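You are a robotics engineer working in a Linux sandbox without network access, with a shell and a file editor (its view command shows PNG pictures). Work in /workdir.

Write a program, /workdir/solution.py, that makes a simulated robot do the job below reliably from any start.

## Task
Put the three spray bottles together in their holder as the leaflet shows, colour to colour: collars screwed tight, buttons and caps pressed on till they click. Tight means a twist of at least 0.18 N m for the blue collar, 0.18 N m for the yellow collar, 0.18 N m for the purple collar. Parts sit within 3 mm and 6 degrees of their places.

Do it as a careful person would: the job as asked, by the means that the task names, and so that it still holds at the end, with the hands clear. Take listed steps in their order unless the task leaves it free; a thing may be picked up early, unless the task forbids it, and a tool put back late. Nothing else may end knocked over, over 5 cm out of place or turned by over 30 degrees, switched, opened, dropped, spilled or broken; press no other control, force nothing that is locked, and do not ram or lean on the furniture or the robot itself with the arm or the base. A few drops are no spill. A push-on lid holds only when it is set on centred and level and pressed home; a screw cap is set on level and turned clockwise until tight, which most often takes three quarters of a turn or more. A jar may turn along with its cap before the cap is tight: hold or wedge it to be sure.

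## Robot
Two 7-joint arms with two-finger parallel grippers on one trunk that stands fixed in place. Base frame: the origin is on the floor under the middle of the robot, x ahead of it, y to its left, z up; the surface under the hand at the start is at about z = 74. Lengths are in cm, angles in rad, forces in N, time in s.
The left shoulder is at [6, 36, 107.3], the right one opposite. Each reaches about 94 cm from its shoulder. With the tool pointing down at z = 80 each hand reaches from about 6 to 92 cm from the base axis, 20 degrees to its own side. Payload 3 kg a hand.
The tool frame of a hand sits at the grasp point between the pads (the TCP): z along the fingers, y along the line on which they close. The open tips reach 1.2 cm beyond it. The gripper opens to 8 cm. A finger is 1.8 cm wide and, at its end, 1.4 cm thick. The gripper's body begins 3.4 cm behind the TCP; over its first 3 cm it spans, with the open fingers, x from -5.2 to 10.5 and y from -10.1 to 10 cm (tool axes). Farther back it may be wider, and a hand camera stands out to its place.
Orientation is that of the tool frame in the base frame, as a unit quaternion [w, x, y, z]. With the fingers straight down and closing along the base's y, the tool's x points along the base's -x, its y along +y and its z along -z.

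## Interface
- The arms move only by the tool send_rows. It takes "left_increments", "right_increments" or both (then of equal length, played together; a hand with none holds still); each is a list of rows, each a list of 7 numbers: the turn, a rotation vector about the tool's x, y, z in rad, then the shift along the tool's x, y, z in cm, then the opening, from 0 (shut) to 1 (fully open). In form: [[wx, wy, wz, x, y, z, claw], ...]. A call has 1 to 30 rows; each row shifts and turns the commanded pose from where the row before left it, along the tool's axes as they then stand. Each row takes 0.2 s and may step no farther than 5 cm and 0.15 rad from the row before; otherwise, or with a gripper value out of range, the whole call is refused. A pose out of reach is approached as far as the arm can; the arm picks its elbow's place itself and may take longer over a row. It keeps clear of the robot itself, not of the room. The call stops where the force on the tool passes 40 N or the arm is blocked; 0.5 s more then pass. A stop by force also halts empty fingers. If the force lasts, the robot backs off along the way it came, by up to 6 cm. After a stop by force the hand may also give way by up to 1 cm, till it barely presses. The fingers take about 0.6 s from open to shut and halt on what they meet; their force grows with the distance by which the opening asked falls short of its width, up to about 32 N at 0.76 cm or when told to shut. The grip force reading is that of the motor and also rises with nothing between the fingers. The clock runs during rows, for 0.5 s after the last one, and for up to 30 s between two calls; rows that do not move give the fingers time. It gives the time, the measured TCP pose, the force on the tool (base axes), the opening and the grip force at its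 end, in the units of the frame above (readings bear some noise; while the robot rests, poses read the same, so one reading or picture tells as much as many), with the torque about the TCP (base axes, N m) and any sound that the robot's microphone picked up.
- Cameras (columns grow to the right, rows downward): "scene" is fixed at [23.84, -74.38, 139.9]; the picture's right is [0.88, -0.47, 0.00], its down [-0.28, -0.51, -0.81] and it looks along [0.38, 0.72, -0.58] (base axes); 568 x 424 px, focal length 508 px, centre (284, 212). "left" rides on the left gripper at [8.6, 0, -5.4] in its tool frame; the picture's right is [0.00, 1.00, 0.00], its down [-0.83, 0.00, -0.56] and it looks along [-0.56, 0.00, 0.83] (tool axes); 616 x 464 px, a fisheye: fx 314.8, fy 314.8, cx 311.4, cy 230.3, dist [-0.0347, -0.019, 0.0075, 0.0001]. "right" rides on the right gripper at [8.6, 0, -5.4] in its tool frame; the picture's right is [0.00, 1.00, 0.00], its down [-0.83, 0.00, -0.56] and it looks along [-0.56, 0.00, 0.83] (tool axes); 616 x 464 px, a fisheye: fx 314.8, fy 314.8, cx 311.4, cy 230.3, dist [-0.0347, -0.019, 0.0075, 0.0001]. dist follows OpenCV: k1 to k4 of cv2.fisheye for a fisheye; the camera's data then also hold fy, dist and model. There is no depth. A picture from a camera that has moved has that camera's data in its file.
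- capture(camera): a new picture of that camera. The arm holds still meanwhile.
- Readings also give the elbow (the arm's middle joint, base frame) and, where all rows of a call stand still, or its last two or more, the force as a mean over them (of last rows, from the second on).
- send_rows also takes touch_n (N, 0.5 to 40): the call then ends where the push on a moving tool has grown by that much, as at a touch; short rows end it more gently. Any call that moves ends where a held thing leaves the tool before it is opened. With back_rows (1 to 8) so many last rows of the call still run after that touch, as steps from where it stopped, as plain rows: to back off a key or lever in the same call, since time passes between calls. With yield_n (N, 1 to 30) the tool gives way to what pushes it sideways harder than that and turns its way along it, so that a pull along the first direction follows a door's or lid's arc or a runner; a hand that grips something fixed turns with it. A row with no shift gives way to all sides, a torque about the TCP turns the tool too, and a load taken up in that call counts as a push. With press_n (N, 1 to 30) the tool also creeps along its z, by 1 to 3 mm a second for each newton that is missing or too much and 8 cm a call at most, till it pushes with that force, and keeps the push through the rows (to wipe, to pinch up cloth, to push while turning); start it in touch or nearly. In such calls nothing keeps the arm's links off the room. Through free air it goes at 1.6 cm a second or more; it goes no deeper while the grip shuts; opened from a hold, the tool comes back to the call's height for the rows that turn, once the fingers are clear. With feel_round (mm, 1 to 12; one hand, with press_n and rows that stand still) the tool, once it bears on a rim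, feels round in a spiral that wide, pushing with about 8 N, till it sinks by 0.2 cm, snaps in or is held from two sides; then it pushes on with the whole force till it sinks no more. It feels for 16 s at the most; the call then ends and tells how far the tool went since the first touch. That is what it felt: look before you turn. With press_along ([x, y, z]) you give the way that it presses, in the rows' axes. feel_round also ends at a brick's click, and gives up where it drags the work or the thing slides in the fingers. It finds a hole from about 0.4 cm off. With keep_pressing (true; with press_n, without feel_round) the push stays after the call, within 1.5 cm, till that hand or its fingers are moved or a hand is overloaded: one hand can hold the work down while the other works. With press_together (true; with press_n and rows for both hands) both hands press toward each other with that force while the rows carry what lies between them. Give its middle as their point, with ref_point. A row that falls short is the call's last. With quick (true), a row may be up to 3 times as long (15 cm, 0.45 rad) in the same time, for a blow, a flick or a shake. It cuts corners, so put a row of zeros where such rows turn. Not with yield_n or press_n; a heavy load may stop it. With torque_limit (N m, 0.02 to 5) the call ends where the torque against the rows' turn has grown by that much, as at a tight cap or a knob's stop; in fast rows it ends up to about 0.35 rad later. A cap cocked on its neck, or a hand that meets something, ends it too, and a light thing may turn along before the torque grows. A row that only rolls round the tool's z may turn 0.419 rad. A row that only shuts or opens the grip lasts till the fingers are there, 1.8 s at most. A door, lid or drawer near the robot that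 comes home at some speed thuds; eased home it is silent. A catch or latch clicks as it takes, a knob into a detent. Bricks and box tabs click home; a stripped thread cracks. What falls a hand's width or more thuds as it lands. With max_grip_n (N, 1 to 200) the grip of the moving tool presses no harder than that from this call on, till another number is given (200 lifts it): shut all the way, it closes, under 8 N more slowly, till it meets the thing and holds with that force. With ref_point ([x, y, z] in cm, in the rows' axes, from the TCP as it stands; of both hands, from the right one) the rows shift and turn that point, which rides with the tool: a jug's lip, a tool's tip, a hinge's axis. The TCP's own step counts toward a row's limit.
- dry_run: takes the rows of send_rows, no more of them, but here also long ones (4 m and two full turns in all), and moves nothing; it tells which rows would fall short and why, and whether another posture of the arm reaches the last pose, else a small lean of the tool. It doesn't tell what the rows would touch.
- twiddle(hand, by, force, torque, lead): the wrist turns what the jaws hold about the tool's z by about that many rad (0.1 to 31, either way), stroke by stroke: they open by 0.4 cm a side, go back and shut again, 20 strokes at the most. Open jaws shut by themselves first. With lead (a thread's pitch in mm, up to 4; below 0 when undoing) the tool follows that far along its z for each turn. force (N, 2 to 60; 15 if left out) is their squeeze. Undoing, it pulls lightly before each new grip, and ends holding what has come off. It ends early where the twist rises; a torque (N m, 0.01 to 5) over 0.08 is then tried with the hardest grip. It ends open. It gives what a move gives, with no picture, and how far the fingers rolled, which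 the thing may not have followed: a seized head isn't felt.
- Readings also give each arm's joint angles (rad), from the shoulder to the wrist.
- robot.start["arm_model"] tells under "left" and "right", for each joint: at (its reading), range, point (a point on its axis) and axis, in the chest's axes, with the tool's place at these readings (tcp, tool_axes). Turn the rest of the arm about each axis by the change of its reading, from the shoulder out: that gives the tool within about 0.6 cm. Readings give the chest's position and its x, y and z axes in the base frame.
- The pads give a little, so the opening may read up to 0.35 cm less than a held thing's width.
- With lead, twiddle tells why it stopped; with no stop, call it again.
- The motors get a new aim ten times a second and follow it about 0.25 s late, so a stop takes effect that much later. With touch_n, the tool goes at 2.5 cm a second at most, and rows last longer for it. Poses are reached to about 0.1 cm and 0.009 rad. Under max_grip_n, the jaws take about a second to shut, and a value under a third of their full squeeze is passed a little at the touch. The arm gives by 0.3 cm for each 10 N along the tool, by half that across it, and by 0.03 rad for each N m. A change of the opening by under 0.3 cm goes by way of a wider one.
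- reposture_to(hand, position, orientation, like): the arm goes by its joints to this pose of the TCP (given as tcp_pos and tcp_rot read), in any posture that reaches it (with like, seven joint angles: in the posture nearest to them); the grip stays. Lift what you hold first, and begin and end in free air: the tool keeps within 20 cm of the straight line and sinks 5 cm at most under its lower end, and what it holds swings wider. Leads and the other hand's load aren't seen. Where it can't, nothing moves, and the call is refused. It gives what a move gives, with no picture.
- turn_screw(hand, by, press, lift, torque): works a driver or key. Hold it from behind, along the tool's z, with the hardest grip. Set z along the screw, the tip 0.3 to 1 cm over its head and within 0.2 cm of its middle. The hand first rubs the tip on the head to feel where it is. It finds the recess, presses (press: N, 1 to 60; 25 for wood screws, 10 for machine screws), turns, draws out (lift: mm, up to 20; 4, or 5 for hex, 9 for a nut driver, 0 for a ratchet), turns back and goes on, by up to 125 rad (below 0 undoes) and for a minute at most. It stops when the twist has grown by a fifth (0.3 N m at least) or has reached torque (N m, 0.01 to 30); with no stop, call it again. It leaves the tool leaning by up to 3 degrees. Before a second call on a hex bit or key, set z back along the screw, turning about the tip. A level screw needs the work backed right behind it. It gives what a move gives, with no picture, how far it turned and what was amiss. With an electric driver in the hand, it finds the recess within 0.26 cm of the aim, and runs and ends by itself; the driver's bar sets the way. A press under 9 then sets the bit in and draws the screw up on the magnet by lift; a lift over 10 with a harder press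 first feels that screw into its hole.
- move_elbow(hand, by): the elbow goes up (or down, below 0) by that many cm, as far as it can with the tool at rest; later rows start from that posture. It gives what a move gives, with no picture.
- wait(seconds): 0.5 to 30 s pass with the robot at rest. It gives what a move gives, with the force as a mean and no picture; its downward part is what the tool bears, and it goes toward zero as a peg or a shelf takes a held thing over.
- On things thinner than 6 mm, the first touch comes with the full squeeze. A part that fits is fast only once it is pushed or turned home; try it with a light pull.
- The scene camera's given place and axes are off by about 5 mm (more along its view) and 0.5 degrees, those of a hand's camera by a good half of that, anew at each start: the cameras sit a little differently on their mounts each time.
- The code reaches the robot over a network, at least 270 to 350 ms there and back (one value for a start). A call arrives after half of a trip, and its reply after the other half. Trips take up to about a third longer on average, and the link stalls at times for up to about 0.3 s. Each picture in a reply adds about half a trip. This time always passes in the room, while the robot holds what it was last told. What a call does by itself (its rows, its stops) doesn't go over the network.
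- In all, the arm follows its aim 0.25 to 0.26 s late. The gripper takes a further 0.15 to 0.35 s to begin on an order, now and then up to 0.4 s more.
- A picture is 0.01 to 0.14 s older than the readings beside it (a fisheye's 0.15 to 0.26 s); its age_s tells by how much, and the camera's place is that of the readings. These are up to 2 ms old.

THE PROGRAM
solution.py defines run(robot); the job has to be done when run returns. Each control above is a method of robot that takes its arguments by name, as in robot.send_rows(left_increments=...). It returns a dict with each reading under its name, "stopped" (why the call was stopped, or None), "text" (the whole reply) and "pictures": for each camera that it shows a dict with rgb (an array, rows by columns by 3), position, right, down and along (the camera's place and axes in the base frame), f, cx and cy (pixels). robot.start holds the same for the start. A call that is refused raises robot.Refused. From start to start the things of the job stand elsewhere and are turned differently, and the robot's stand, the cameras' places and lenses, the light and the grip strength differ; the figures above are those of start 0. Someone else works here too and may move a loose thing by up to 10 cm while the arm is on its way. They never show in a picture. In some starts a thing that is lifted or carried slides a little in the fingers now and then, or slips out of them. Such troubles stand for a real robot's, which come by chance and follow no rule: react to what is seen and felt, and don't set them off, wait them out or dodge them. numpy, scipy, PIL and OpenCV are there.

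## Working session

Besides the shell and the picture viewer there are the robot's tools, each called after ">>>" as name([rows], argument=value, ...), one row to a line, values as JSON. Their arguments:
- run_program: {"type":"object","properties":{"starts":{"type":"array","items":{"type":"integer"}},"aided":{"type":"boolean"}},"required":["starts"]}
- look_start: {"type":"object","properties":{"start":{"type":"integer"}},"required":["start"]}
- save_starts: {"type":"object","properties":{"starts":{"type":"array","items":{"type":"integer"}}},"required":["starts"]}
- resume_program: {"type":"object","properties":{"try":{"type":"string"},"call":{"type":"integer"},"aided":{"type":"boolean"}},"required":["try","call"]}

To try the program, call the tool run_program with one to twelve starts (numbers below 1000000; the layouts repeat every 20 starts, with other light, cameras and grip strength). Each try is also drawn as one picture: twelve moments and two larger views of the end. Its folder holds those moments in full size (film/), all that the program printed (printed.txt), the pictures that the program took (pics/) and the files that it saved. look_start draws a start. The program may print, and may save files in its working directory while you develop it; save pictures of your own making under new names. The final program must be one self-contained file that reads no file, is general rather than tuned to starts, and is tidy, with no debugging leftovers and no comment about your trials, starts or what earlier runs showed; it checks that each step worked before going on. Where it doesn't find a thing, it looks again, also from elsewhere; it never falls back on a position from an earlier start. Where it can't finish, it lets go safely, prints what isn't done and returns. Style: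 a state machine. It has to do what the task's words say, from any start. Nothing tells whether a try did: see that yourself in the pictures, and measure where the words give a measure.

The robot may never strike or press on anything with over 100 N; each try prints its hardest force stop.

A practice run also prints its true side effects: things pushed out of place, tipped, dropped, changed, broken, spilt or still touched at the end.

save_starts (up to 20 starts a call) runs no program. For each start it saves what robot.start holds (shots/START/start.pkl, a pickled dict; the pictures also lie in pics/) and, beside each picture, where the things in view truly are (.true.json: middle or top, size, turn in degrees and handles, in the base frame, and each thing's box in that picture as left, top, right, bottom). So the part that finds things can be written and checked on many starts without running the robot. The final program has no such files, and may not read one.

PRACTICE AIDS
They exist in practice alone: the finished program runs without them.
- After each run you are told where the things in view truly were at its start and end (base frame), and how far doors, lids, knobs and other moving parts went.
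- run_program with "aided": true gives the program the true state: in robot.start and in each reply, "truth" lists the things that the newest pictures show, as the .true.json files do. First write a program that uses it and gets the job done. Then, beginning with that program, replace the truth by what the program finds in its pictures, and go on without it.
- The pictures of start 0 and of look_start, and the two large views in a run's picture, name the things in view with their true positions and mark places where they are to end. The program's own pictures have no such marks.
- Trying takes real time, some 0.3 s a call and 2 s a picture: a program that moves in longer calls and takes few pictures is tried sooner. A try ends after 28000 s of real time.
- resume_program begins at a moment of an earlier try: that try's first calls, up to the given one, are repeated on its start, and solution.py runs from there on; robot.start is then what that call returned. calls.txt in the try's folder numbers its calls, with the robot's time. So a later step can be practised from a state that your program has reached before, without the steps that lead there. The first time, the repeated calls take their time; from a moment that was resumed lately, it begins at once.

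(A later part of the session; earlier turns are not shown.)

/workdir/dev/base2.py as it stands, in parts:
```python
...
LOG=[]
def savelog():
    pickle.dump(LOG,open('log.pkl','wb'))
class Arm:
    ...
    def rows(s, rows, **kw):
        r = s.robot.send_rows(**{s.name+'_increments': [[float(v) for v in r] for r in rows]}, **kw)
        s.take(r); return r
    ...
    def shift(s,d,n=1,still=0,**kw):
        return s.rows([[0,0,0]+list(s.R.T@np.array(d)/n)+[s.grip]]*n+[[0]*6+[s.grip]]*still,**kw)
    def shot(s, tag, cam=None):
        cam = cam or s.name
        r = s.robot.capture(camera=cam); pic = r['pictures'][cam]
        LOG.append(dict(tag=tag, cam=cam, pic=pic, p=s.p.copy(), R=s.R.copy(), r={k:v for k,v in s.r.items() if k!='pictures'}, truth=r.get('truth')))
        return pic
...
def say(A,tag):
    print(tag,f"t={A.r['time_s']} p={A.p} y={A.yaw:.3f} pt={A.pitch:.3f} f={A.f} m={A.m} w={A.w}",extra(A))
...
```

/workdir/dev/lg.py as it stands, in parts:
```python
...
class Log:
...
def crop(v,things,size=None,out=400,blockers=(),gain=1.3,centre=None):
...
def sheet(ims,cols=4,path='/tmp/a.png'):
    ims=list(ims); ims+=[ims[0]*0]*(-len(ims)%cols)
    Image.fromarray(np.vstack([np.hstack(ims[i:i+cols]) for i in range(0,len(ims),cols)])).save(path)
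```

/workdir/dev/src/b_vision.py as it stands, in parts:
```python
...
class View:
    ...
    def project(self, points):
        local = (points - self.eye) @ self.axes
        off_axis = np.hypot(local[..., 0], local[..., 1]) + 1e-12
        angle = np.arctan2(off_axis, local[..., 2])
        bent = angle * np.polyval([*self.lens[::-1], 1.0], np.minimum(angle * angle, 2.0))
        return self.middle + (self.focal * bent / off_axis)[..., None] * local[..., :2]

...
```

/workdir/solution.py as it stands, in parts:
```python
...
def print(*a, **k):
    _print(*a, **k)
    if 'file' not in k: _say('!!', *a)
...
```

```bash
cd /workdir; cat dev/trace.py dev/lg.py dev/ed.py dev/build.sh dev/base2.py; ls runs | tail -30
```

```text
# ---- development tracing
import pickle as _pickle, time as _time, traceback as _tb, copy as _copy
np.set_printoptions(precision=2, suppress=True, linewidth=220)
_LOG, _JOB, _CALLS, _SEEN = [], [], [0], {}
_out = open('trace.txt', 'w')
def _say(*a):
    print(*a, file=_out, flush=True)
def _state(job):
    d = {k: v for k, v in job.__dict__.items() if k not in ('robot', 'arms', 'arm', 'views', 'plan', 'planner', 'parking')}
    d['part'] = job.plan.part if job.plan else None
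    d['scene'] = dict(job.scene.__dict__, doubt=None)
    def plain(x):
        if isinstance(x, (Part, Holder, Stand, Leaflet)): return (type(x).__name__, _copy.deepcopy(x.__dict__))
        if isinstance(x, dict): return {k: plain(v) for k, v in x.items()}
        if isinstance(x, list): return [plain(v) for v in x]
        return x if isinstance(x, (int, float, str, tuple, np.ndarray, type(None))) else None
    return plain(d)
def _look(self):
    r = self.robot.capture(camera=self.name); pic = r['pictures'][self.name]; _CALLS[0] += 1; self.listen(r)
    if 'heard' in r['text']: _say('   HEARD IN LOOK', [l for l in r['text'].split('\n') if 'heard' in l])
    v = View(pic, self.camera, self.width); v.n = len(_LOG)
    p = dict(pic); p['rgb'] = cv2.imencode('.jpg', np.asarray(pic['rgb']), [cv2.IMWRITE_JPEG_QUALITY, 98, cv2.IMWRITE_JPEG_SAMPLING_FACTOR, cv2.IMWRITE_JPEG_SAMPLING_FACTOR_444])[1]
    _LOG.append(dict(cam=self.name, pic=p, p=self.pose.pos, R=self.rot, w=self.width, truth=r.get('truth'), call=_CALLS[0], tag=_JOB[1],
                     corr=self.camera.correction.copy(), seat=(self.camera.seat_pos, self.camera.seat_rot), tint=self.camera.table_tint, job=_state(_JOB[0])))
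    tr = ''
    job = _JOB[0]
    if r.get('truth') and job.plan and job.plan.part and _JOB[1] != 'map':
        ts = [t for t in r['truth'] if (job.lost or job.plan.part).kind in t['name'] and 'stand' not in t['name']]
        if ts:
            t = min(ts, key=lambda t: np.linalg.norm(np.array(t['centre']) - self.pose.pos)); tr = f"TRUE {t['centre']} foot {t['foot_top_z'][0]} yaw {t['yaw']} tilt {t['tilt']}"
            if job.held:
                c = v.tool_rot.T @ (np.array(t['centre']) - v.tool_pos); m = job.held.at((job.held.shape.top + job.held.shape.bottom) / 2)
                tr += f' DIN {c - m}' + (' SLIP' if np.linalg.norm(c - m) > 0.25 or t['tilt'] > 2 else '')
    for t in r.get('truth') or []:
        c = np.array(t['centre']); old = _SEEN.setdefault(t['name'], [])
        if all(np.linalg.norm(c - o) > 0.6 for o in old):
            near_hand = any(np.linalg.norm((c - a.pose.pos)[:2]) < 1.5 for a in job.arms) and _JOB[1] in ('seat', 'release', 'screw', 'carry')
            if not near_hand and _JOB[1] not in ('survey', 'calibrate', 'map') and any(k in t['name'] for k in SHAPES): _say('   MOVED', t, [o.tolist() for o in old[:3]])
            old.append(c)
    _say(f'   look #{v.n} call {_CALLS[0]}', tr)
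    return v
Arm.look = _look
_send = Arm.send
def _send2(self, steps, turn=0.0, **o):
    r = _send(self, steps, turn, **o); _CALLS[0] += 1
    ex = [l[:110] for l in self.reply['text'].split('\n') if not l.startswith(('time_s', 'left_', 'right_', 'chest', 'left joints', 'right joints', 'stops so far'))]
    ex = ['TOUCH' if 'changed by as much' in l else l for l in ex]
    _say(f"   {self.name[0]}{_CALLS[0]} t={self.reply['time_s']} n={len(steps)} p={self.pose.pos} y={self.pose.yaw:.2f} pt={self.pose.pitch:.2f} w={self.width} f={self.force.round(1)} mz={self.twist_felt} q35={self.joints[2]:.1f},{self.joints[4]:.1f}", *[f'{k}={x}' for k, x in o.items() if k != 'press_along'], *ex)
    return r
Arm.send = _send2
_tw = Arm.twiddle
def _tw2(self, *a):
    r = _tw(self, *a); _CALLS[0] += 1
    ex = [l[:160] for l in self.reply['text'].split('\n') if not l.startswith(('time_s', 'left_', 'right_', 'chest', 'left joints', 'right joints', 'stops so far'))]
    _say(f"   twiddle {_CALLS[0]} t={self.reply['time_s']} p={self.pose.pos} y={self.pose.yaw:.2f} w={self.width}", *ex)
    return r
Arm.twiddle = _tw2
def _wrap(name, show):
    f = getattr(Job, name)
    def g(self, *a, **k):
        r = f(self, *a, **k); _say('  ', name, show(self, a, r)); return r
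    setattr(Job, name, g)
def _wrap_state(name):
    f = getattr(Job, name)
    def g(self):
        _JOB[:] = [self, name]; _say(name.upper(), self.steps[:1], f'cpu {_time.process_time():.0f}'); return f(self)
    setattr(Job, name, g)
for _s in State:
    if _s is not State.DONE: _wrap_state(_s.name.lower())
_wrap('sight_seat', lambda s, a, r: f'{r.pos} err {(r.pos - a[1].pos)}')
def _wrapc(cls, name, show):
    f = getattr(cls, name)
    def g(self, *a, **k):
        r = f(self, *a, **k); _say('  ', name, show(self, a, r)); return r
    setattr(cls, name, g)
def _plan(s, a, r): return r and f'{r.part} {r.part and r.part.pos} cost {r.cost:.2f} ' + (f'{r.arm.name} yaw {r.grasp.yaw:.2f} pitch {r.grasp.pitch} home {r.homeward} at {r.grasp.pos}' if r.arm else '')
_wrapc(Planner, 'fetching', _plan); _wrapc(Planner, 'clearing', _plan); _wrapc(Planner, 'screwing', _plan)
_wrapc(Planner, 'parking', lambda s, a, r: r and f'{r.pos} yaw {r.yaw:.2f} pitch {r.pitch:.2f}')
_FIT = [None]
_fit = fit
def fit(*a, **k):
    r = _fit(*a, **k); _FIT.append(r); del _FIT[:-12]; return r
_wrapc(Scene, 'top_sits', lambda s, a, r: f'{r} {_FIT[-1][0][0]} rise {_FIT[-1][0][0].pos[2] - s.seat_of(_FIT[-1][0][0].kind, a[1]).pos[2]:.2f} tilt {_FIT[-1][0][0].tilt:.3f} sup {_FIT[-1][1]:.2f}')
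_resight = resight
def resight(v, p, b):
    _FIT[:] = []; r = _resight(v, p, b); _say('   resight', r and f'{r.pos} off {r.pos - p.pos} tilt {r.tilt:.2f}', 'sup', [round(f[1], 2) for f in _FIT]); return r
_held = locate_held
def locate_held(v, p, b):
    _FIT[:] = []; r = _held(v, p, b)
    _say('   held', r[0].pos, f'tilt {r[0].tilt:.3f} off {r[0].pos - p.pos}', 'SLID' if r[1] else '', 'sup', [round(f[1], 2) for f in _FIT], f'dz {_FIT[1][0][0].pos[2] - p.pos[2]:.2f}'); return r
_seated = sight_seated
def sight_seated(*a):
    r = _seated(*a); _say(f'   seated {r[0].pos} {r[1]:.2f}'); return r
_calib = calibrate
def calibrate(c, v, h):
    r = _calib(c, v, h); _say('   calib', len(v), c.correction[:3], c.correction[3:] * 1000, r[0].pos, f'{heading(r[0].rot):.4f} {r[1]:.2f}'); return r
_find = find_parts
def find_parts(views, kind, colour, *a):
    r = _find(views, kind, colour, *a); _say('   find', colour, kind, *[f'{p.pos[:2]} {s:.2f}' for p, s in r[:5]]); return r
_print = print
def print(*a, **k):
    _print(*a, **k)
    if 'file' not in k: _say('!!', *a)
_run = run
def run(robot):
    try:
        _run(robot)
    except Exception:
        _say(_tb.format_exc()); raise
    finally:
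        _pickle.dump(_LOG, open('log.pkl', 'wb'))
import sys,pickle,glob; sys.path.insert(0,'/workdir/dev')
import sol
from sol import *
from PIL import Image
np.set_printoptions(precision=2,suppress=True,linewidth=200)
def unplain(x):
    if isinstance(x,tuple) and len(x)==2 and x[0] in('Part','Holder','Stand','Leaflet'): return getattr(sol,x[0])(**x[1])
    if isinstance(x,dict): return {k:unplain(v) for k,v in x.items()}
    if isinstance(x,list): return [unplain(v) for v in x]
    return x
class Log:
    def __init__(s,run):
        s.L=pickle.load(open(sorted(glob.glob(f"/workdir/runs/{run}/log.pkl")+glob.glob(f"/workdir/runs/{run}_*/log.pkl"))[0],'rb')); s.cams={}
        for l in s.L:
            c=s.cams.setdefault(l['cam'],Camera.__new__(Camera)); c.seat_pos,c.seat_rot=l['seat']; c.correction=l['corr']; c.table_tint=l['tint']
    def __len__(s): return len(s.L)
    def __getitem__(s,i):
        l=s.L[i]; p=dict(l['pic']); p['rgb']=cv2.imdecode(p['rgb'],1); v=View(p,s.cams[l['cam']],l['w'])
        v.job=unplain(l['job']); v.scene=Scene(); v.scene.__dict__.update({k:x for k,x in v.job['scene'].items() if x is not None}); v.truth=l['truth']; v.tag=l['tag']; v.n=i; v.l=l
        return v
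def crop(v,things,size=None,out=400,blockers=(),gain=1.3,centre=None):
    uv=v.project(v.edges_of(things,blockers)[:,:3]) if things else np.zeros((0,2))
    if centre is not None: c=v.project(np.array(centre,float))
    elif len(uv): c=(uv.min(0)+uv.max(0))/2
    else: c=v.middle
    size=size or (np.ptp(uv,axis=0).max()/2+15 if len(uv) else 300); s=out/(2*size)
    M=np.array([[s,0,-(c[0]-size)*s],[0,s,-(c[1]-size)*s]])
    im=cv2.warpAffine(np.clip(v.rgb*gain,0,255).astype(np.uint8),M,(out,out),flags=cv2.INTER_CUBIC)
    for p in uv: cv2.circle(im,tuple((M@np.r_[p,1]*16).astype(int).tolist()),18,(255,0,0),-1,cv2.LINE_AA,4)
    im=im[::-1,::-1].copy(); cv2.putText(im,f'{getattr(v,"n","")} {getattr(v,"tag","")}',(3,12),0,.45,(255,255,0)); return im
def sheet(ims,cols=4,path='/tmp/a.png'):
    ims=list(ims); ims+=[ims[0]*0]*(-len(ims)%cols)
    Image.fromarray(np.vstack([np.hstack(ims[i:i+cols]) for i in range(0,len(ims),cols)])).save(path)
def edit(f,*pairs):
    p='/workdir/dev/'+(f if '/' in f or f=='trace.py' else 'src/'+f); s=open(p).read()
    for pair in pairs:
        if len(pair)==3:
            a,z,b=pair; assert s.count(a)==1,(f,a,s.count(a)); i=s.index(a); j=s.index(z,i+1) if z else len(s); s=s[:i]+b+s[j:]
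        else:
            a,b=pair; assert s.count(a)==1,(f,a,s.count(a)); s=s.replace(a,b)
    open(p,'w').write(s)
#!/bin/bash
# build.sh [tail]  -> solution.py
cd /workdir; cat dev/src/[a-z]_*.py > dev/sol.py; cp dev/sol.py solution.py
for t in "$@"; do cat dev/$t.py >> solution.py; done
import math, pickle, json
import numpy as np, cv2
from scipy.spatial.transform import Rotation as Rot
np.set_printoptions(precision=3, suppress=True, linewidth=200)
def quat_R(q):
    return Rot.from_quat([q[1], q[2], q[3], q[0]]).as_matrix()
R_DOWN = np.diag([-1.0, 1.0, -1.0])
def down(yaw=0.0, pitch=0.0):
    return Rot.from_euler('z', yaw).as_matrix() @ R_DOWN @ Rot.from_euler('y', pitch).as_matrix()
LOG=[]
def savelog():
    pickle.dump(LOG,open('log.pkl','wb'))
class Arm:
    def __init__(s, robot, name):
        s.robot, s.name = robot, name; s.side=1 if name=='left' else -1
        s.take(robot.start); s.grip = min(1.0,s.w/8)
    def take(s, r):
        s.r = r
        s.p = np.array(r[s.name+'_tcp_pos'], float); s.R = quat_R(r[s.name+'_tcp_rot'])
        s.f = np.array(r[s.name+'_force']); s.m = np.array(r[s.name+'_moment']); s.w = r[s.name+'_grip_width']; s.q=np.array(r[s.name+'_joint angles'])
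        az=math.atan2(s.p[1]-36*s.side,s.p[0]-6); g=az+s.side*s.q[6]
        y=math.atan2(-s.R[0,1],s.R[1,1]); s.yaw=g+(y-g+np.pi)%(2*np.pi)-np.pi; s.pitch=math.atan2(s.R[2,0],-s.R[2,2])
    def rows(s, rows, **kw):
        r = s.robot.send_rows(**{s.name+'_increments': [[float(v) for v in r] for r in rows]}, **kw)
        s.take(r); return r
    def plan(s,p,yaw,pitch,step):
        p = s.p if p is None else np.array(p, float); yaw=s.yaw if yaw is None else yaw; pitch=s.pitch if pitch is None else pitch
        n = max(1, int(math.ceil(max(np.linalg.norm(p-s.p)/step, math.hypot(yaw-s.yaw,pitch-s.pitch)/0.13))))
        rows=[];Rc=s.R
        for i in range(1,n+1):
            Rn=down(s.yaw+(yaw-s.yaw)*i/n,s.pitch+(pitch-s.pitch)*i/n)
            rows.append(list(Rot.from_matrix(Rc.T@Rn).as_rotvec())+list(Rc.T@(p-s.p)/n)+[s.grip]); Rc=Rn
        return rows
    def move(s, p=None, yaw=None, pitch=None, grip=None, step=4.0, still=0, **kw):
        if grip is not None: s.grip = grip
        rows=s.plan(p,yaw,pitch,step)+[[0]*6+[s.grip]]*still
        for i in range(0, len(rows), 30):
            r = s.rows(rows[i:i+30], **kw)
            if r['stopped']: break
        return r
    def shift(s,d,n=1,still=0,**kw):
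        return s.rows([[0,0,0]+list(s.R.T@np.array(d)/n)+[s.grip]]*n+[[0]*6+[s.grip]]*still,**kw)
    def shot(s, tag, cam=None):
        cam = cam or s.name
        r = s.robot.capture(camera=cam); pic = r['pictures'][cam]
        LOG.append(dict(tag=tag, cam=cam, pic=pic, p=s.p.copy(), R=s.R.copy(), r={k:v for k,v in s.r.items() if k!='pictures'}, truth=r.get('truth')))
        return pic
def extra(A):
    return [l[:160] for l in A.r['text'].split('\n') if not l.startswith(('time_s','left_','right_','chest','left joints','right joints'))]
def say(A,tag):
    print(tag,f"t={A.r['time_s']} p={A.p} y={A.yaw:.3f} pt={A.pitch:.3f} f={A.f} m={A.m} w={A.w}",extra(A))
def find(r,name):
    return [(t['centre'],t['yaw'],t['tilt'],t['foot_top_z']) for t in r['truth'] if t['name']==name]
009_start16
009_start17
009_start18
009_start19
010_start3
011_start3
012_start3
013_start3
014_start3
015_start3
016_start3
017_start0
017_start1
017_start2
017_start4
017_start5
017_start6
017_start7
017_start8
018_start1
019_start0
019_start7
020_start20
020_start23
020_start25
020_start26
020_start27
020_start31
020_start36
020_start39
```

```bash
cd /workdir; for s in 27 31 36; do echo == $s; grep -n -B6 -A12 "left the tool" runs/020_start$s/trace.txt | cut -c1-260 | head -40; done; grep -c "left the tool" runs/0{09,17,18,19,20}*/trace.txt
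```

```text
== 27
89-   resight [58.36 17.3  74.  ] off [-0.06  0.01 -0.  ] tilt 0.00 sup [0.89]
90-GRASP [('bottle', 'blue')] cpu 27
91-   l59 t=159.8 n=7 p=[58.35 17.39 80.54] y=0.06 pt=0.00 w=5.35 f=[-0.2 -0.6 -0.1] mz=-0.02 q35=-0.5,0.5 touch_n=4
92-   l60 t=161.0 n=1 p=[58.28 17.22 80.19] y=0.06 pt=-0.01 w=5.35 f=[ 0.7  0.6 -0.6] mz=-0.02 q35=-0.5,0.5 touch_n=4
93-   l61 t=163.3 n=2 p=[58.29 17.22 80.21] y=0.06 pt=-0.01 w=4.15 f=[0.5 0.  0.3] mz=-0.03 q35=-0.5,0.5
94-CARRY [('bottle', 'blue')] cpu 27
95:   l62 t=165.5 n=4 p=[58.3  17.31 93.54] y=0.07 pt=-0.00 w=0.03 f=[-0.1 -0.3 -1. ] mz=0.03 q35=-0.7,0.2 stopped in row 4 (left hand): the held thing left the tool; the commanded pose is now the measured one
96-!! carry: the blue bottle has left the fingers
97-RECOVER [('bottle', 'blue')] cpu 27
98-   l63 t=167.1 n=2 p=[58.29 17.31 93.53] y=0.07 pt=-0.00 w=1.1 f=[-0.1  0.1 -0.3] mz=0.0 q35=-0.7,0.2
99-   l64 t=168.8 n=4 p=[ 58.27  17.32 100.49] y=0.06 pt=-0.00 w=1.1 f=[ 1.1  0.3 -0.3] mz=0.0 q35=-0.7,0.1
100-SEARCH [('bottle', 'blue')] cpu 27
101-   l65 t=173.6 n=8 p=[57.22 18.2  93.24] y=-0.54 pt=0.30 w=7.99 f=[-0.4 -1.   0.6] mz=0.0 q35=-0.0,-0.1
102-   MOVED {'name': 'blue bottle', 'centre': [46.8, 21.2, 76.1], 'size': [4.2, 4.2, 9.2], 'yaw': -17.0, 'tilt': 90, 'foot_top_z': [74.0, 78.2]} [[58.4, 17.3, 78.6]]
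103-   look #20 call 66 TRUE [47.2, 9.7, 78.6] foot 74.0 yaw 9.0 tilt 0
104-   seated [44.06 -3.32 76.99] 0.00
105-   find blue bottle [50.03 21.91] 0.16 [68.   4.6] 0.13
106-   l67 t=179.5 n=21 p=[59.75 17.52 92.88] y=-2.95 pt=0.30 w=7.99 f=[ 1.1  0.  -0.5] mz=-0.04 q35=0.2,-0.5
107-   look #21 call 68 TRUE [47.2, 9.7, 78.6] foot 74.0 yaw 9.0 tilt 0
== 31
637-GRASP [('cap', 'yellow')] cpu 48
638-   l389 t=882.9 n=8 p=[ 34.89 -14.43  76.72] y=-2.55 pt=0.00 w=4.19 f=[-0.4 -0.9 -0.1] mz=-0.03 q35=0.4,-0.5 touch_n=4
639-   l390 t=884.0 n=1 p=[ 34.8  -14.38  76.6 ] y=-2.55 pt=0.00 w=4.19 f=[0.3 0.4 0.2] mz=0.01 q35=0.4,-0.5 touch_n=4
640-   l391 t=885.7 n=2 p=[ 34.77 -14.49  76.62] y=-2.55 pt=0.00 w=3.04 f=[-0.2  0.9  0.9] mz=0.01 q35=0.4,-0.5
641-CARRY [('cap', 'yellow')] cpu 48
642-   l392 t=887.6 n=5 p=[ 34.59 -14.41  93.89] y=-2.55 pt=0.00 w=3.02 f=[-0.4 -0.9  0.1] mz=0.02 q35=0.6,-0.2
643:   l393 t=890.2 n=13 p=[43.27 -7.12 93.89] y=-1.74 pt=-0.01 w=0.0 f=[ 0.8  1.5 -0.1] mz=0.03 q35=0.4,-0.1 heard: thud stopped in row 9 (left hand): the held thing left the tool; the commanded pose is now the measured one
644-!! carry: the yellow cap has left the fingers
645-RECOVER [('cap', 'yellow')] cpu 48
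646-   l394 t=891.9 n=2 p=[43.15 -7.24 93.91] y=-1.74 pt=-0.01 w=1.1 f=[-0.2  0.3  0.4] mz=0.01 q35=0.4,-0.1
647-   l395 t=893.5 n=4 p=[ 43.24  -7.3  100.79] y=-1.74 pt=-0.01 w=1.1 f=[ 0.6  0.2 -0.4] mz=0.01 q35=0.5,-0.1
648-SEARCH [('cap', 'yellow')] cpu 48
649-   l396 t=896.1 n=8 p=[42.34 -5.55 93.21] y=-1.06 pt=0.30 w=8.02 f=[-0.3  0.5 -0.2] mz=0.02 q35=0.4,-0.2
650-   MOVED {'name': 'yellow cap', 'centre': [38.9, -13.0, 75.6], 'size': [3.1, 3.1, 3.7], 'yaw': 171.0, 'tilt': 90, 'foot_top_z': [73.4, 77.7]} [[34.7, -14.4, 75.8]]
651-   look #96 call 397 TRUE [48.8, 6.5, 86.4] foot 84.5 yaw 61.0 tilt 0
652-   seated [48.71 -1.95 84.51] 0.24
653-   find yellow cap [ 38.87 -13.6 ] 0.41 [ 46.38 -24.26] 0.03 [55.5  -2.21] 0.00
654-   l398 t=901.9 n=21 p=[44.81 -7.7  93.05] y=-3.46 pt=0.30 w=8.02 f=[-0.2 -0.1  0.2] mz=-0.01 q35=0.6,-0.7
655-   look #97 call 399 TRUE [48.8, 6.5, 86.4] foot 84.5 yaw 61.0 tilt 0
== 36
115-GRASP [('bottle', 'blue')] cpu 45
116-   l79 t=211.6 n=8 p=[39.1  35.77 80.53] y=0.04 pt=0.00 w=5.27 f=[-0.1 -0.5  0.1] mz=-0.02 q35=0.5,-0.3 touch_n=4
117-   l80 t=212.6 n=1 p=[39.25 35.78 80.16] y=0.04 pt=-0.00 w=5.27 f=[0.6 0.4 0.1] mz=-0.03 q35=0.4,-0.4 touch_n=4
118-   l81 t=214.2 n=2 p=[39.24 35.8  80.16] y=0.04 pt=-0.01 w=4.16 f=[ 0.   0.7 -0.5] mz=-0.02 q35=0.4,-0.4
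119-CARRY [('bottle', 'blue')] cpu 45
120-   l82 t=215.7 n=3 p=[39.22 35.82 89.35] y=0.04 pt=-0.00 w=4.16 f=[-0.3  0.8 -0.3] mz=0.01 q35=0.6,0.4
121:   l83 t=217.7 n=8 p=[42.34 18.8  89.33] y=0.01 pt=-0.00 w=0.0 f=[ 0.3 -0.2 -0.4] mz=0.03 q35=0.9,0.2 heard: thud stopped in row 7 (left hand): the held thing left the tool; the commanded pose is now the measured one
122-!! carry: the blue bottle has left the fingers
123-RECOVER [('bottle', 'blue')] cpu 45
124-   l84 t=219.3 n=2 p=[42.31 18.98 89.39] y=0.01 pt=-0.01 w=1.1 f=[0.2 0.5 0. ] mz=0.01 q35=0.9,0.2
125-   l85 t=221.0 n=4 p=[42.35 18.94 96.47] y=0.01 pt=-0.01 w=1.1 f=[-0.9  0.1 -0.6] mz=0.01 q35=0.8,0.4
126-SEARCH [('bottle', 'blue')] cpu 45
127-   l86 t=225.1 n=7 p=[41.08 19.73 92.98] y=-0.65 pt=0.30 w=8.01 f=[ 0.5 -0.2 -0.2] mz=0.01 q35=0.3,-0.0
128-   MOVED {'name': 'blue bottle', 'centre': [36.3, 40.9, 76.8], 'size': [4.2, 4.2, 9.2], 'yaw': -69.0, 'tilt': 79, 'foot_top_z': [73.9, 79.8]} [[39.1, 35.8, 78.6]]
129-   MOVED {'name': 'yellow collar', 'centre': [34.4, 45.1, 75.1], 'size': [3.5, 3.5, 2.3], 'yaw': 79.0, 'tilt': 0, 'foot_top_z': [74.0, 76.3]} [[35.1, 43.7, 75.1]]
130-   look #30 call 87 TRUE [32.7, 23.5, 78.6] foot 74.0 yaw 106.0 tilt 0
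131-   seated [43.59 11.62 74.81] 0.00
132-   find blue bottle [37.23 35.66] 0.39 [33.99 16.47] 0.36 [40.95 15.14] 0.12 [60.14 31.26] 0.02
133-   l88 t=231.1 n=21 p=[43.77 19.08 93.18] y=-3.04 pt=0.30 w=8.01 f=[ 0.4 -0.8 -0.8] mz=0.01 q35=0.0,-0.5
runs/017_start0/trace.txt:0
runs/017_start1/trace.txt:0
runs/017_start2/trace.txt:0
runs/017_start4/trace.txt:0
runs/017_start5/trace.txt:0
runs/017_start6/trace.txt:0
runs/017_start7/trace.txt:0
runs/017_start8/trace.txt:0
runs/018_start1/trace.txt:0
runs/019_start0/trace.txt:0
runs/019_start7/trace.txt:0
runs/020_start20/trace.txt:0
runs/020_start23/trace.txt:0
runs/020_start25/trace.txt:0
runs/020_start26/trace.txt:0
runs/020_start27/trace.txt:1
runs/020_start31/trace.txt:1
runs/020_start36/trace.txt:1
runs/020_start39/trace.txt:0grep: runs/009*/trace.txt: No such file or directory
```

```bash
cd /workdir; grep -n -A22 "^   r35[0-9] \|^   l35[0-9] " runs/020_start36/trace.txt | cut -c1-250 | tail -60; ls runs/020_start36; cat runs/020_start36/printed.txt | tail -30
```

```text
602:   l350 t=856.9 n=17 p=[ 41.97  48.1  105.81] y=0.01 pt=0.01 w=7.96 f=[-0.5  0.5  0.5] mz=0.01 q35=-0.0,-0.0
603:   r351 t=861.3 n=18 p=[ 72.23 -18.23  83.82] y=0.78 pt=-0.00 w=4.13 f=[0.  0.6 1.2] mz=0.0 q35=0.3,-0.3
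604-   look #102 call 352 TRUE [72.1, -18.2, 75.8] foot 74.0 yaw -150.0 tilt 0
605-   resight [ 72.04 -18.32  74.  ] off [-0.11 -0.01  0.  ] tilt 0.00 sup [0.8]
606-GRASP [('cap', 'yellow')] cpu 93
607:   r353 t=865.4 n=8 p=[ 71.95 -18.34  76.7 ] y=0.78 pt=0.00 w=4.13 f=[-0.1  0.2  0.3] mz=0.01 q35=0.3,-0.3 touch_n=4
608:   r354 t=866.4 n=1 p=[ 72.05 -18.32  76.6 ] y=0.78 pt=0.00 w=4.13 f=[-0.9  0.3 -0.1] mz=0.0 q35=0.3,-0.3 touch_n=4
609:   r355 t=868.0 n=2 p=[ 72.06 -18.27  76.61] y=0.78 pt=0.00 w=3.0 f=[ 0.6 -0.5 -0.5] mz=0.01 q35=0.3,-0.3
610-CARRY [('cap', 'yellow')] cpu 93
611:   r356 t=870.1 n=6 p=[ 71.81 -18.4   97.82] y=0.78 pt=-0.00 w=3.0 f=[ 0.7 -0.1 -0.6] mz=0.03 q35=0.4,-0.2
612:   r357 t=873.7 n=14 p=[44.12  3.07 92.05] y=0.98 pt=0.00 w=3.0 f=[-0.6  0.3 -0.2] mz=0.0 q35=0.6,-0.2
613-SEAT [('cap', 'yellow')] cpu 94
614-   look #103 call 358 TRUE [44.2, 3.1, 91.2] foot 89.3 yaw -139.0 tilt 0 DIN [-0.18 -0.02  0.03]
615-   held [44.22  3.13 89.33] tilt 0.024 off [ 0.15  0.16 -0.1 ] SLID sup [0.47, 0.49, 0.85, 0.92, 0.79, 0.91] dz 0.01
616-   sight_seat [43.9   2.99 84.5 ] err [-0.32 -0.14 -4.83]
617:   r359 t=877.1 n=5 p=[43.75  2.88 88.14] y=0.98 pt=-0.02 w=3.0 f=[ 0.7 -0.7 -0.1] mz=0.0 q35=0.5,-0.3 touch_n=4
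618-   look #104 call 360 TRUE [43.8, 3.0, 87.3] foot 85.4 yaw -139.0 tilt 1 DIN [ 0.06  0.07 -0.03]
619-   held [43.89  2.98 85.47] tilt 0.001 off [-0.01 -0.03  0.  ]  sup [0.91, 0.91] dz -0.01
620-   sight_seat [43.93  3.08 84.5 ] err [ 0.05  0.1  -0.97]
621-   r361 t=878.7 n=1 p=[43.78  2.98 88.16] y=0.98 pt=-0.02 w=3.0 f=[ 0.5  1.4 -0.2] mz=0.01 q35=0.5,-0.3 touch_n=4
622-   r362 t=880.9 n=7 p=[43.76  2.94 87.3 ] y=0.98 pt=-0.02 w=3.0 f=[-0.2 -1.8 -1.1] mz=-0.02 q35=0.5,-0.3 touch_n=8 heard: snap TOUCH
623-RELEASE [('cap', 'yellow')] cpu 94
624-   r363 t=882.5 n=2 p=[43.76  2.93 87.3 ] y=0.98 pt=-0.02 w=4.06 f=[ 0.6  0.9 -0.7] mz=0.01 q35=0.5,-0.3
625-   r364 t=883.9 n=3 p=[43.67  3.02 91.38] y=0.98 pt=-0.03 w=4.06 f=[0.3 0.3 0.4] mz=0.02 q35=0.6,-0.2
626-   look #105 call 365 TRUE [43.6, 3.4, 88.7] foot 86.6 yaw -141.0 tilt 8
627-   top_sits False yellow cap rise -0.03 tilt 0.027 sup 0.28
628-   r366 t=885.6 n=1 p=[43.7   3.08 93.91] y=0.98 pt=-0.02 w=4.06 f=[-0.2 -0.3  0.8] mz=0.0 q35=0.6,-0.1
629-   r367 t=887.2 n=4 p=[44.65  4.16 93.98] y=1.00 pt=0.30 w=7.99 f=[-0.1 -0.4  0.6] mz=-0.03 q35=0.5,-0.3
630-   MOVED {'name': 'spray pump', 'centre': [34.6, 8.0, 76.1], 'size': [2.3, 2.3, 10.8], 'yaw': -176.0, 'tilt': 90, 'foot_top_z': [74.5, 77.7]} [[41.8, -21.2, 80.9], [44.5, -25.9, 80.9], [47.3, -30.7, 80.9]]
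631-   MOVED {'name': 'yellow bottle', 'centre': [34.8, 6.2, 76.1], 'size': [4.2, 4.2, 9.2], 'yaw': 94.0, 'tilt': 90, 'foot_top_z': [74.0, 78.2]} [[47.0, 30.6, 78.6], [43.7, 2.9, 84.0], [43.8, 3.0, 82.0]]
632-   MOVED {'name': 'blue collar', 'centre': [30.0, 17.2, 75.1], 'size': [3.5, 3.5, 2.3], 'yaw': -63.0, 'tilt': 0, 'foot_top_z': [74.0, 76.3]} [[33.0, 13.4, 75.1]]
633-   MOVED {'name': 'spray button', 'centre': [34.2, 13.3, 76.1], 'size': [1.5, 1.5, 1.5], 'yaw': -176.0, 'tilt': 90, 'foot_top_z': [75.1, 77.2]} [[39.0, -4.9, 74.7], [37.7, 14.1, 74.7], [33.0, 7.1, 74.7]]
634-   MOVED {'name': 'yellow collar', 'centre': [34.4, 10.7, 76.1], 'size': [3.5, 3.5, 2.3], 'yaw': 4.0, 'tilt': 90, 'foot_top_z': [73.6, 78.6]} [[35.1, 43.7, 75.1], [34.4, 45.1, 75.1], [43.7, 2.8, 89.7]]
635-   MOVED {'name': 'yellow cap', 'centre': [34.2, 13.1, 76.1], 'size': [3.1, 3.1, 3.7], 'yaw': -176.0, 'tilt': 90, 'foot_top_z': [73.9, 78.3]} [[72.1, -18.2, 75.8], [44.2, 3.1, 91.2], [43.8, 3.0, 87.3]]
636-   look #106 call 368 TRUE [34.2, 13.1, 76.1] foot 73.9 yaw -176.0 tilt 90
637-   top_sits False yellow cap rise -0.07 tilt 0.011 sup 0.24
638-   r369 t=891.2 n=13 p=[42.86  3.99 94.  ] y=2.40 pt=0.30 w=7.99 f=[-0.2 -0.6  0.4] mz=0.01 q35=0.7,-0.6
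639-   look #107 call 370 TRUE [34.2, 13.1, 76.1] foot 73.9 yaw -176.0 tilt 90
calls.txt
film
film.png
log.pkl
pics
printed.txt
solution.py
trace.txt
carry: the blue bottle has left the fingers
approach: the yellow collar is not where it was seen
grasp: the hand met something on its way down
grasp: the hand met something on its way down
grasp: the hand met something on its way down
not done: bottle of the blue bottle: none was found that could be grasped; pump of the blue bottle; collar of the blue bottle; button of the blue bottle; cap of the blue bottle
```

```bash
cd /workdir; sed -n 355,372p runs/020_start36/calls.txt | cut -c1-250; cat dev/exp.py | head -40
```

```text
355 850.7 s capture
356 852.6 s send_rows
357 856.9 s send_rows
358 861.3 s send_rows
359 861.6 s capture
360 865.4 s send_rows
361 866.4 s send_rows
362 868.0 s send_rows
363 870.1 s send_rows
364 873.7 s send_rows
365 874.0 s capture
366 877.1 s send_rows
367 877.4 s capture
368 878.7 s send_rows
369 880.9 s send_rows
370 882.5 s send_rows
371 883.9 s send_rows
372 884.2 s capture
def run(robot):
    job = Job(robot); _JOB[:] = [job, 'map']; R, L = job.arms
    L.follow([Pose(np.array([45., 30, 108]), 0, 0)]); L.follow([Pose(np.array([45., 14, 112]), -math.pi / 2, -0.75)])
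    out = []
    for yaw in (0.0, math.pi / 2, math.pi):
        R.follow([Pose(np.array([45., -18, 104]), yaw, 0)]); v = L.look(); out.append((R.pose.pos, R.rot, R.joints))
    _pickle.dump((_LOG, out), open('hand.pkl', 'wb')); _pickle.dump(_LOG, open('log.pkl', 'wb'))
```

```bash
cd /workdir; cat > dev/x1.py <<'EOF'
def tr(A,tag,cam=None):
    pic=A.shot(tag,cam); t=LOG[-1]['truth']
    print(tag,[(x['name'],x['centre'],x['yaw'],x['tilt']) for x in t if 'yellow' in x['name'] or (abs(x['centre'][0]-43.8)<2 and abs(x['centre'][1]-3)<2)])
def run(robot):
    A=Arm(robot,'right'); say(A,'start')
    A.grip=4.1/8; A.rows([[0]*6+[A.grip]]*2); say(A,'open')
    for i in range(4):
        A.shift([0,0,1.0],1); say(A,'up'); tr(A,'up%d'%i)
    savelog()
EOF
cat dev/base2.py dev/x1.py > solution.py
```

```text
(no output)
```

>>> resume_program(try="020_start36", call=369, aided=true)

```text
start 36: the program ran to its end; ended at 831 s after 9 calls; force stops 1, the hardest at 50 N; side effects: none; picture: runs/021_start36/film.png
truly, at the start (base frame, cm): blue bottle middle [39.1, 35.8, 78.6], turned 2.0 degrees; spray pump middle [41.8, -21.2, 80.9], turned -60.0 degrees; yellow bottle middle [47.0, 30.6, 78.6], turned 49.0 degrees; spray pump middle [44.5, -25.9, 80.9], turned -60.0 degrees; purple bottle middle [32.7, 23.5, 78.6], turned 106.0 degrees; spray pump middle [47.3, -30.7, 80.9], turned -60.0 degrees; blue collar middle [33.0, 13.4, 75.1], turned -89.0 degrees; spray button middle [39.0, -4.9, 74.7], turned 30.0 degrees; blue cap middle [64.3, -36.1, 75.8], turned -4.0 degrees; yellow collar middle [35.1, 43.7, 75.1], turned 71.0 degrees; spray button middle [37.7, 14.1, 74.7], turned -3.0 degrees; yellow cap middle [72.1, -18.2, 75.8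], turned -150.0 degrees; purple collar middle [51.9, 45.1, 75.1], turned 79.0 degrees; spray button middle [33.0, 7.1, 74.7], turned 36.0 degrees; purple cap middle [58.6, -21.1, 75.8], turned 81.0 degrees; spray leaflet middle [69.7, 14.2, 87.3], turned -101.0 degrees
truly, at the end (base frame, cm): blue bottle middle [35.6, 30.9, 76.1], turned 79.0 degrees; spray pump middle [43.7, 2.9, 81.2], turned 119.0 degrees; yellow bottle middle [43.8, 3.0, 79.4], turned 0.0 degrees; spray pump middle [43.7, -5.6, 81.2], turned -33.0 degrees; purple bottle middle [43.7, -5.5, 79.4], turned 90.0 degrees; spray pump middle [47.2, -30.8, 80.9], turned -60.0 degrees; blue collar middle [33.0, 13.4, 75.1], turned -89.0 degrees; spray button middle [71.4, 50.0, 74.7], turned 20.0 degrees; blue cap middle [64.3, -36.1, 75.8], turned -4.0 degrees; yellow collar middle [54.7, -0.5, 75.1], turned -146.0 degrees; spray button middle [37.7, 14.1, 74.7], turned -3.0 degrees; yellow cap middle [43.3, 2.5, 85.5], turned -138.0 degrees; purple collar middle [51.9, 45.1, 75.1], turned 79.0 degrees; spray button middle [33.0, 7.1, 74.7], turned 36.0 degrees; purple cap middle [58.6, -21.1, 75.8], turned 81.0 degrees; pump stand middle [44.5, -26.0, 78.8], turned -60.0 degrees
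start t=822.9 p=[43.92  3.38 86.9 ] y=0.993 pt=-0.035 f=[-0.1  0.4 -0.4] m=[0.02 0.02 0.01] w=2.95 ['stops so far: 1, the hardest at 50 N']
open t=824.5 p=[43.92  3.36 86.9 ] y=0.992 pt=-0.033 f=[ 0.5 -0.5  1.1] m=[-0.02 -0.01  0.01] w=4.05 ['stops so far: 1, the hardest at 50 N']
up t=825.5 p=[43.91  3.33 87.84] y=0.992 pt=-0.033 f=[ 0.1 -0.4 -0.3] m=[0.02 0.01 0.  ] w=4.05 ['stops so far: 1, the hardest at 50 N']
up0 [('spray pump', [43.7, 2.9, 81.2], 119.0, 0), ('yellow bottle', [43.8, 3.0, 79.4], 0.0, 0), ('yellow collar', [54.7, -0.5, 75.1], -146.0, 0), ('yellow cap', [43.3, 2.5, 85.5], -138.0, 20)]
up t=827.0 p=[43.82  3.26 88.77] y=0.993 pt=-0.035 f=[-0.1 -0.1 -0.6] m=[-0.02 -0.02  0.  ] w=4.05 ['stops so far: 1, the hardest at 50 N']
up1 [('spray pump', [43.7, 2.9, 81.2], 119.0, 0), ('yellow bottle', [43.8, 3.0, 79.4], 0.0, 0), ('yellow collar', [54.7, -0.5, 75.1], -146.0, 0), ('yellow cap', [43.3, 2.5, 85.5], -138.0, 20)]
up t=828.5 p=[43.85  3.34 89.73] y=0.993 pt=-0.033 f=[ 0.3  0.2 -0.3] m=[-0.03  0.02  0.01] w=4.05 ['stops so far: 1, the hardest at 50 N']
up2 [('spray pump', [43.7, 2.9, 81.2], 119.0, 0), ('yellow bottle', [43.8, 3.0, 79.4], 0.0, 0), ('yellow collar', [54.7, -0.5, 75.1], -146.0, 0), ('yellow cap', [43.3, 2.5, 85.5], -138.0, 20)]
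up t=830.0 p=[43.85  3.38 90.74] y=0.993 pt=-0.036 f=[-0.3  0.5 -0.6] m=[ 0.   -0.02 -0.02] w=4.05 ['stops so far: 1, the hardest at 50 N']
up3 [('spray pump', [43.7, 2.9, 81.2], 119.0, 0), ('yellow bottle', [43.8, 3.0, 79.4], 0.0, 0), ('yellow collar', [54.7, -0.5, 75.1], -146.0, 0), ('yellow cap', [43.3, 2.5, 85.5], -138.0, 20)]
```

```bash
cd /workdir; dev/build.sh trace; cat > /tmp/v1.py <<'EOF'
import sys; sys.path.insert(0,'/workdir/dev')
from lg import *
ims=[]
L=Log('020_start27')
for i in (20,21,22): ims.append(crop(L[i],[],size=90,centre=[46.8,21.2,76.1]))
L=Log('020_start31')
for i in (96,97,98): ims.append(crop(L[i],[],size=45,centre=[38.9,-13,75.6]))
L=Log('020_start36')
for i in (105,106,107): ims.append(crop(L[i],[],size=230 if i==105 else 130,centre=[43.7,3,84] if i==105 else [34.5,9,76]))
sheet(ims,3)
EOF
python3 /tmp/v1.py
```

```text
(no output)
```

View /tmp/a.png

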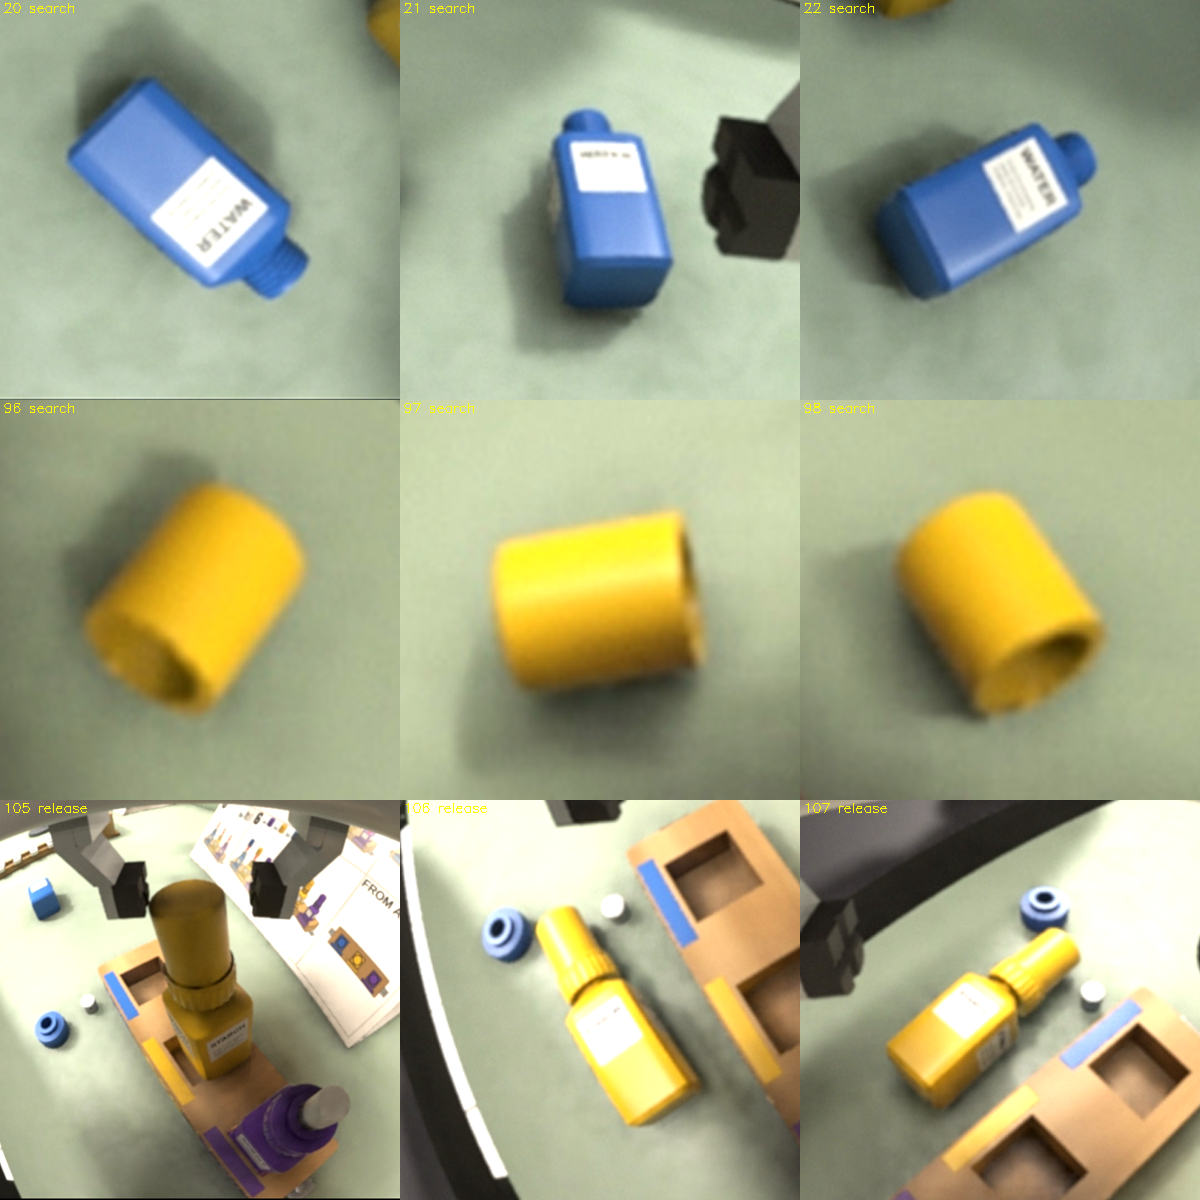

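```bash
cd /workdir; cat > /tmp/v2.py <<'EOF'
import sys; sys.path.insert(0,'/workdir/dev')
from lg import *
L=Log('020_start36')
for i in (104,105):
    v=L[i]; print(v.tool_pos, v.tool_rot[:,1])
    for t in v.truth:
        if np.linalg.norm(np.array(t['centre'][:2])-[43.7,3])<3: print(t, 'along closing', (np.array(t['centre'])-v.tool_pos)@v.tool_rot[:,1], 'x', (np.array(t['centre'])-v.tool_pos)@v.tool_rot[:,0])
v=L[105]
print(v.project(v.tool_pos+v.tool_rot@[0,2,1]), v.project(v.tool_pos+v.tool_rot@[0,-2,1]))
sheet([crop(v,[],size=110,centre=[43.7,3,90],out=700,gain=2)],1)
EOF
python3 /tmp/v2.py
```

```text
[43.74  2.84 88.18] [-0.83  0.56 -0.  ]
{'name': 'spray pump', 'centre': [43.9, 3.1, 81.2], 'size': [2.3, 2.3, 10.8], 'yaw': -50.0, 'tilt': 0, 'foot_top_z': [75.8, 86.6]} along closing 0.021490379520074706 x -0.16899276546699396
{'name': 'yellow bottle', 'centre': [43.9, 3.1, 79.4], 'size': [4.2, 4.2, 9.2], 'yaw': 0.0, 'tilt': 0, 'foot_top_z': [74.8, 84.0]} along closing 0.023077797719339453 x -0.13444190938341297
{'name': 'spray button', 'centre': [43.9, 3.1, 86.6], 'size': [1.5, 1.5, 1.5], 'yaw': -36.0, 'tilt': 0, 'foot_top_z': [85.8, 87.3]} along closing 0.016728124922280468 x -0.27264533371773697
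{'name': 'yellow collar', 'centre': [43.9, 3.1, 83.9], 'size': [3.5, 3.5, 2.3], 'yaw': 44.0, 'tilt': 0, 'foot_top_z': [82.8, 85.1]} along closing 0.01910925222117758 x -0.2208190495923656
{'name': 'yellow cap', 'centre': [43.8, 3.0, 87.3], 'size': [3.1, 3.1, 3.7], 'yaw': -139.0, 'tilt': 1, 'foot_top_z': [85.4, 89.2]} along closing 0.04338064909108759 x -0.147340538356628
[43.61  2.99 91.38] [-0.83  0.56  0.  ]
{'name': 'spray pump', 'centre': [44.1, 2.9, 83.6], 'size': [2.3, 2.3, 10.8], 'yaw': -51.0, 'tilt': 8, 'foot_top_z': [78.1, 89.1]} along closing -0.45309715604999456 x -0.025875778369265086
{'name': 'yellow bottle', 'centre': [44.3, 2.8, 81.8], 'size': [4.2, 4.2, 9.2], 'yaw': -2.0, 'tilt': 8, 'foot_top_z': [76.8, 86.8]} along closing -0.6752299289964477 x -0.014525559772648676
{'name': 'spray button', 'centre': [43.6, 3.4, 88.9], 'size': [1.5, 1.5, 1.5], 'yaw': -38.0, 'tilt': 8, 'foot_top_z': [88.0, 89.8]} along closing 0.24167571496774146 x -0.27946143816009944
{'name': 'yellow collar', 'centre': [43.8, 3.2, 86.3], 'size': [3.5, 3.5, 2.3], 'yaw': 42.0, 'tilt': 8, 'foot_top_z': [84.9, 87.7]} along closing -0.03632302442271394 x -0.1674305261916522
{'name': 'yellow cap', 'centre': [43.6, 3.4, 88.7], 'size': [3.1, 3.1, 3.7], 'yaw': -141.0, 'tilt': 8, 'foot_top_z': [86.6, 90.8]} along closing 0.2416383853913395 x -0.27504616813838634
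[370.44 335.44] [252.41 335.88]
```

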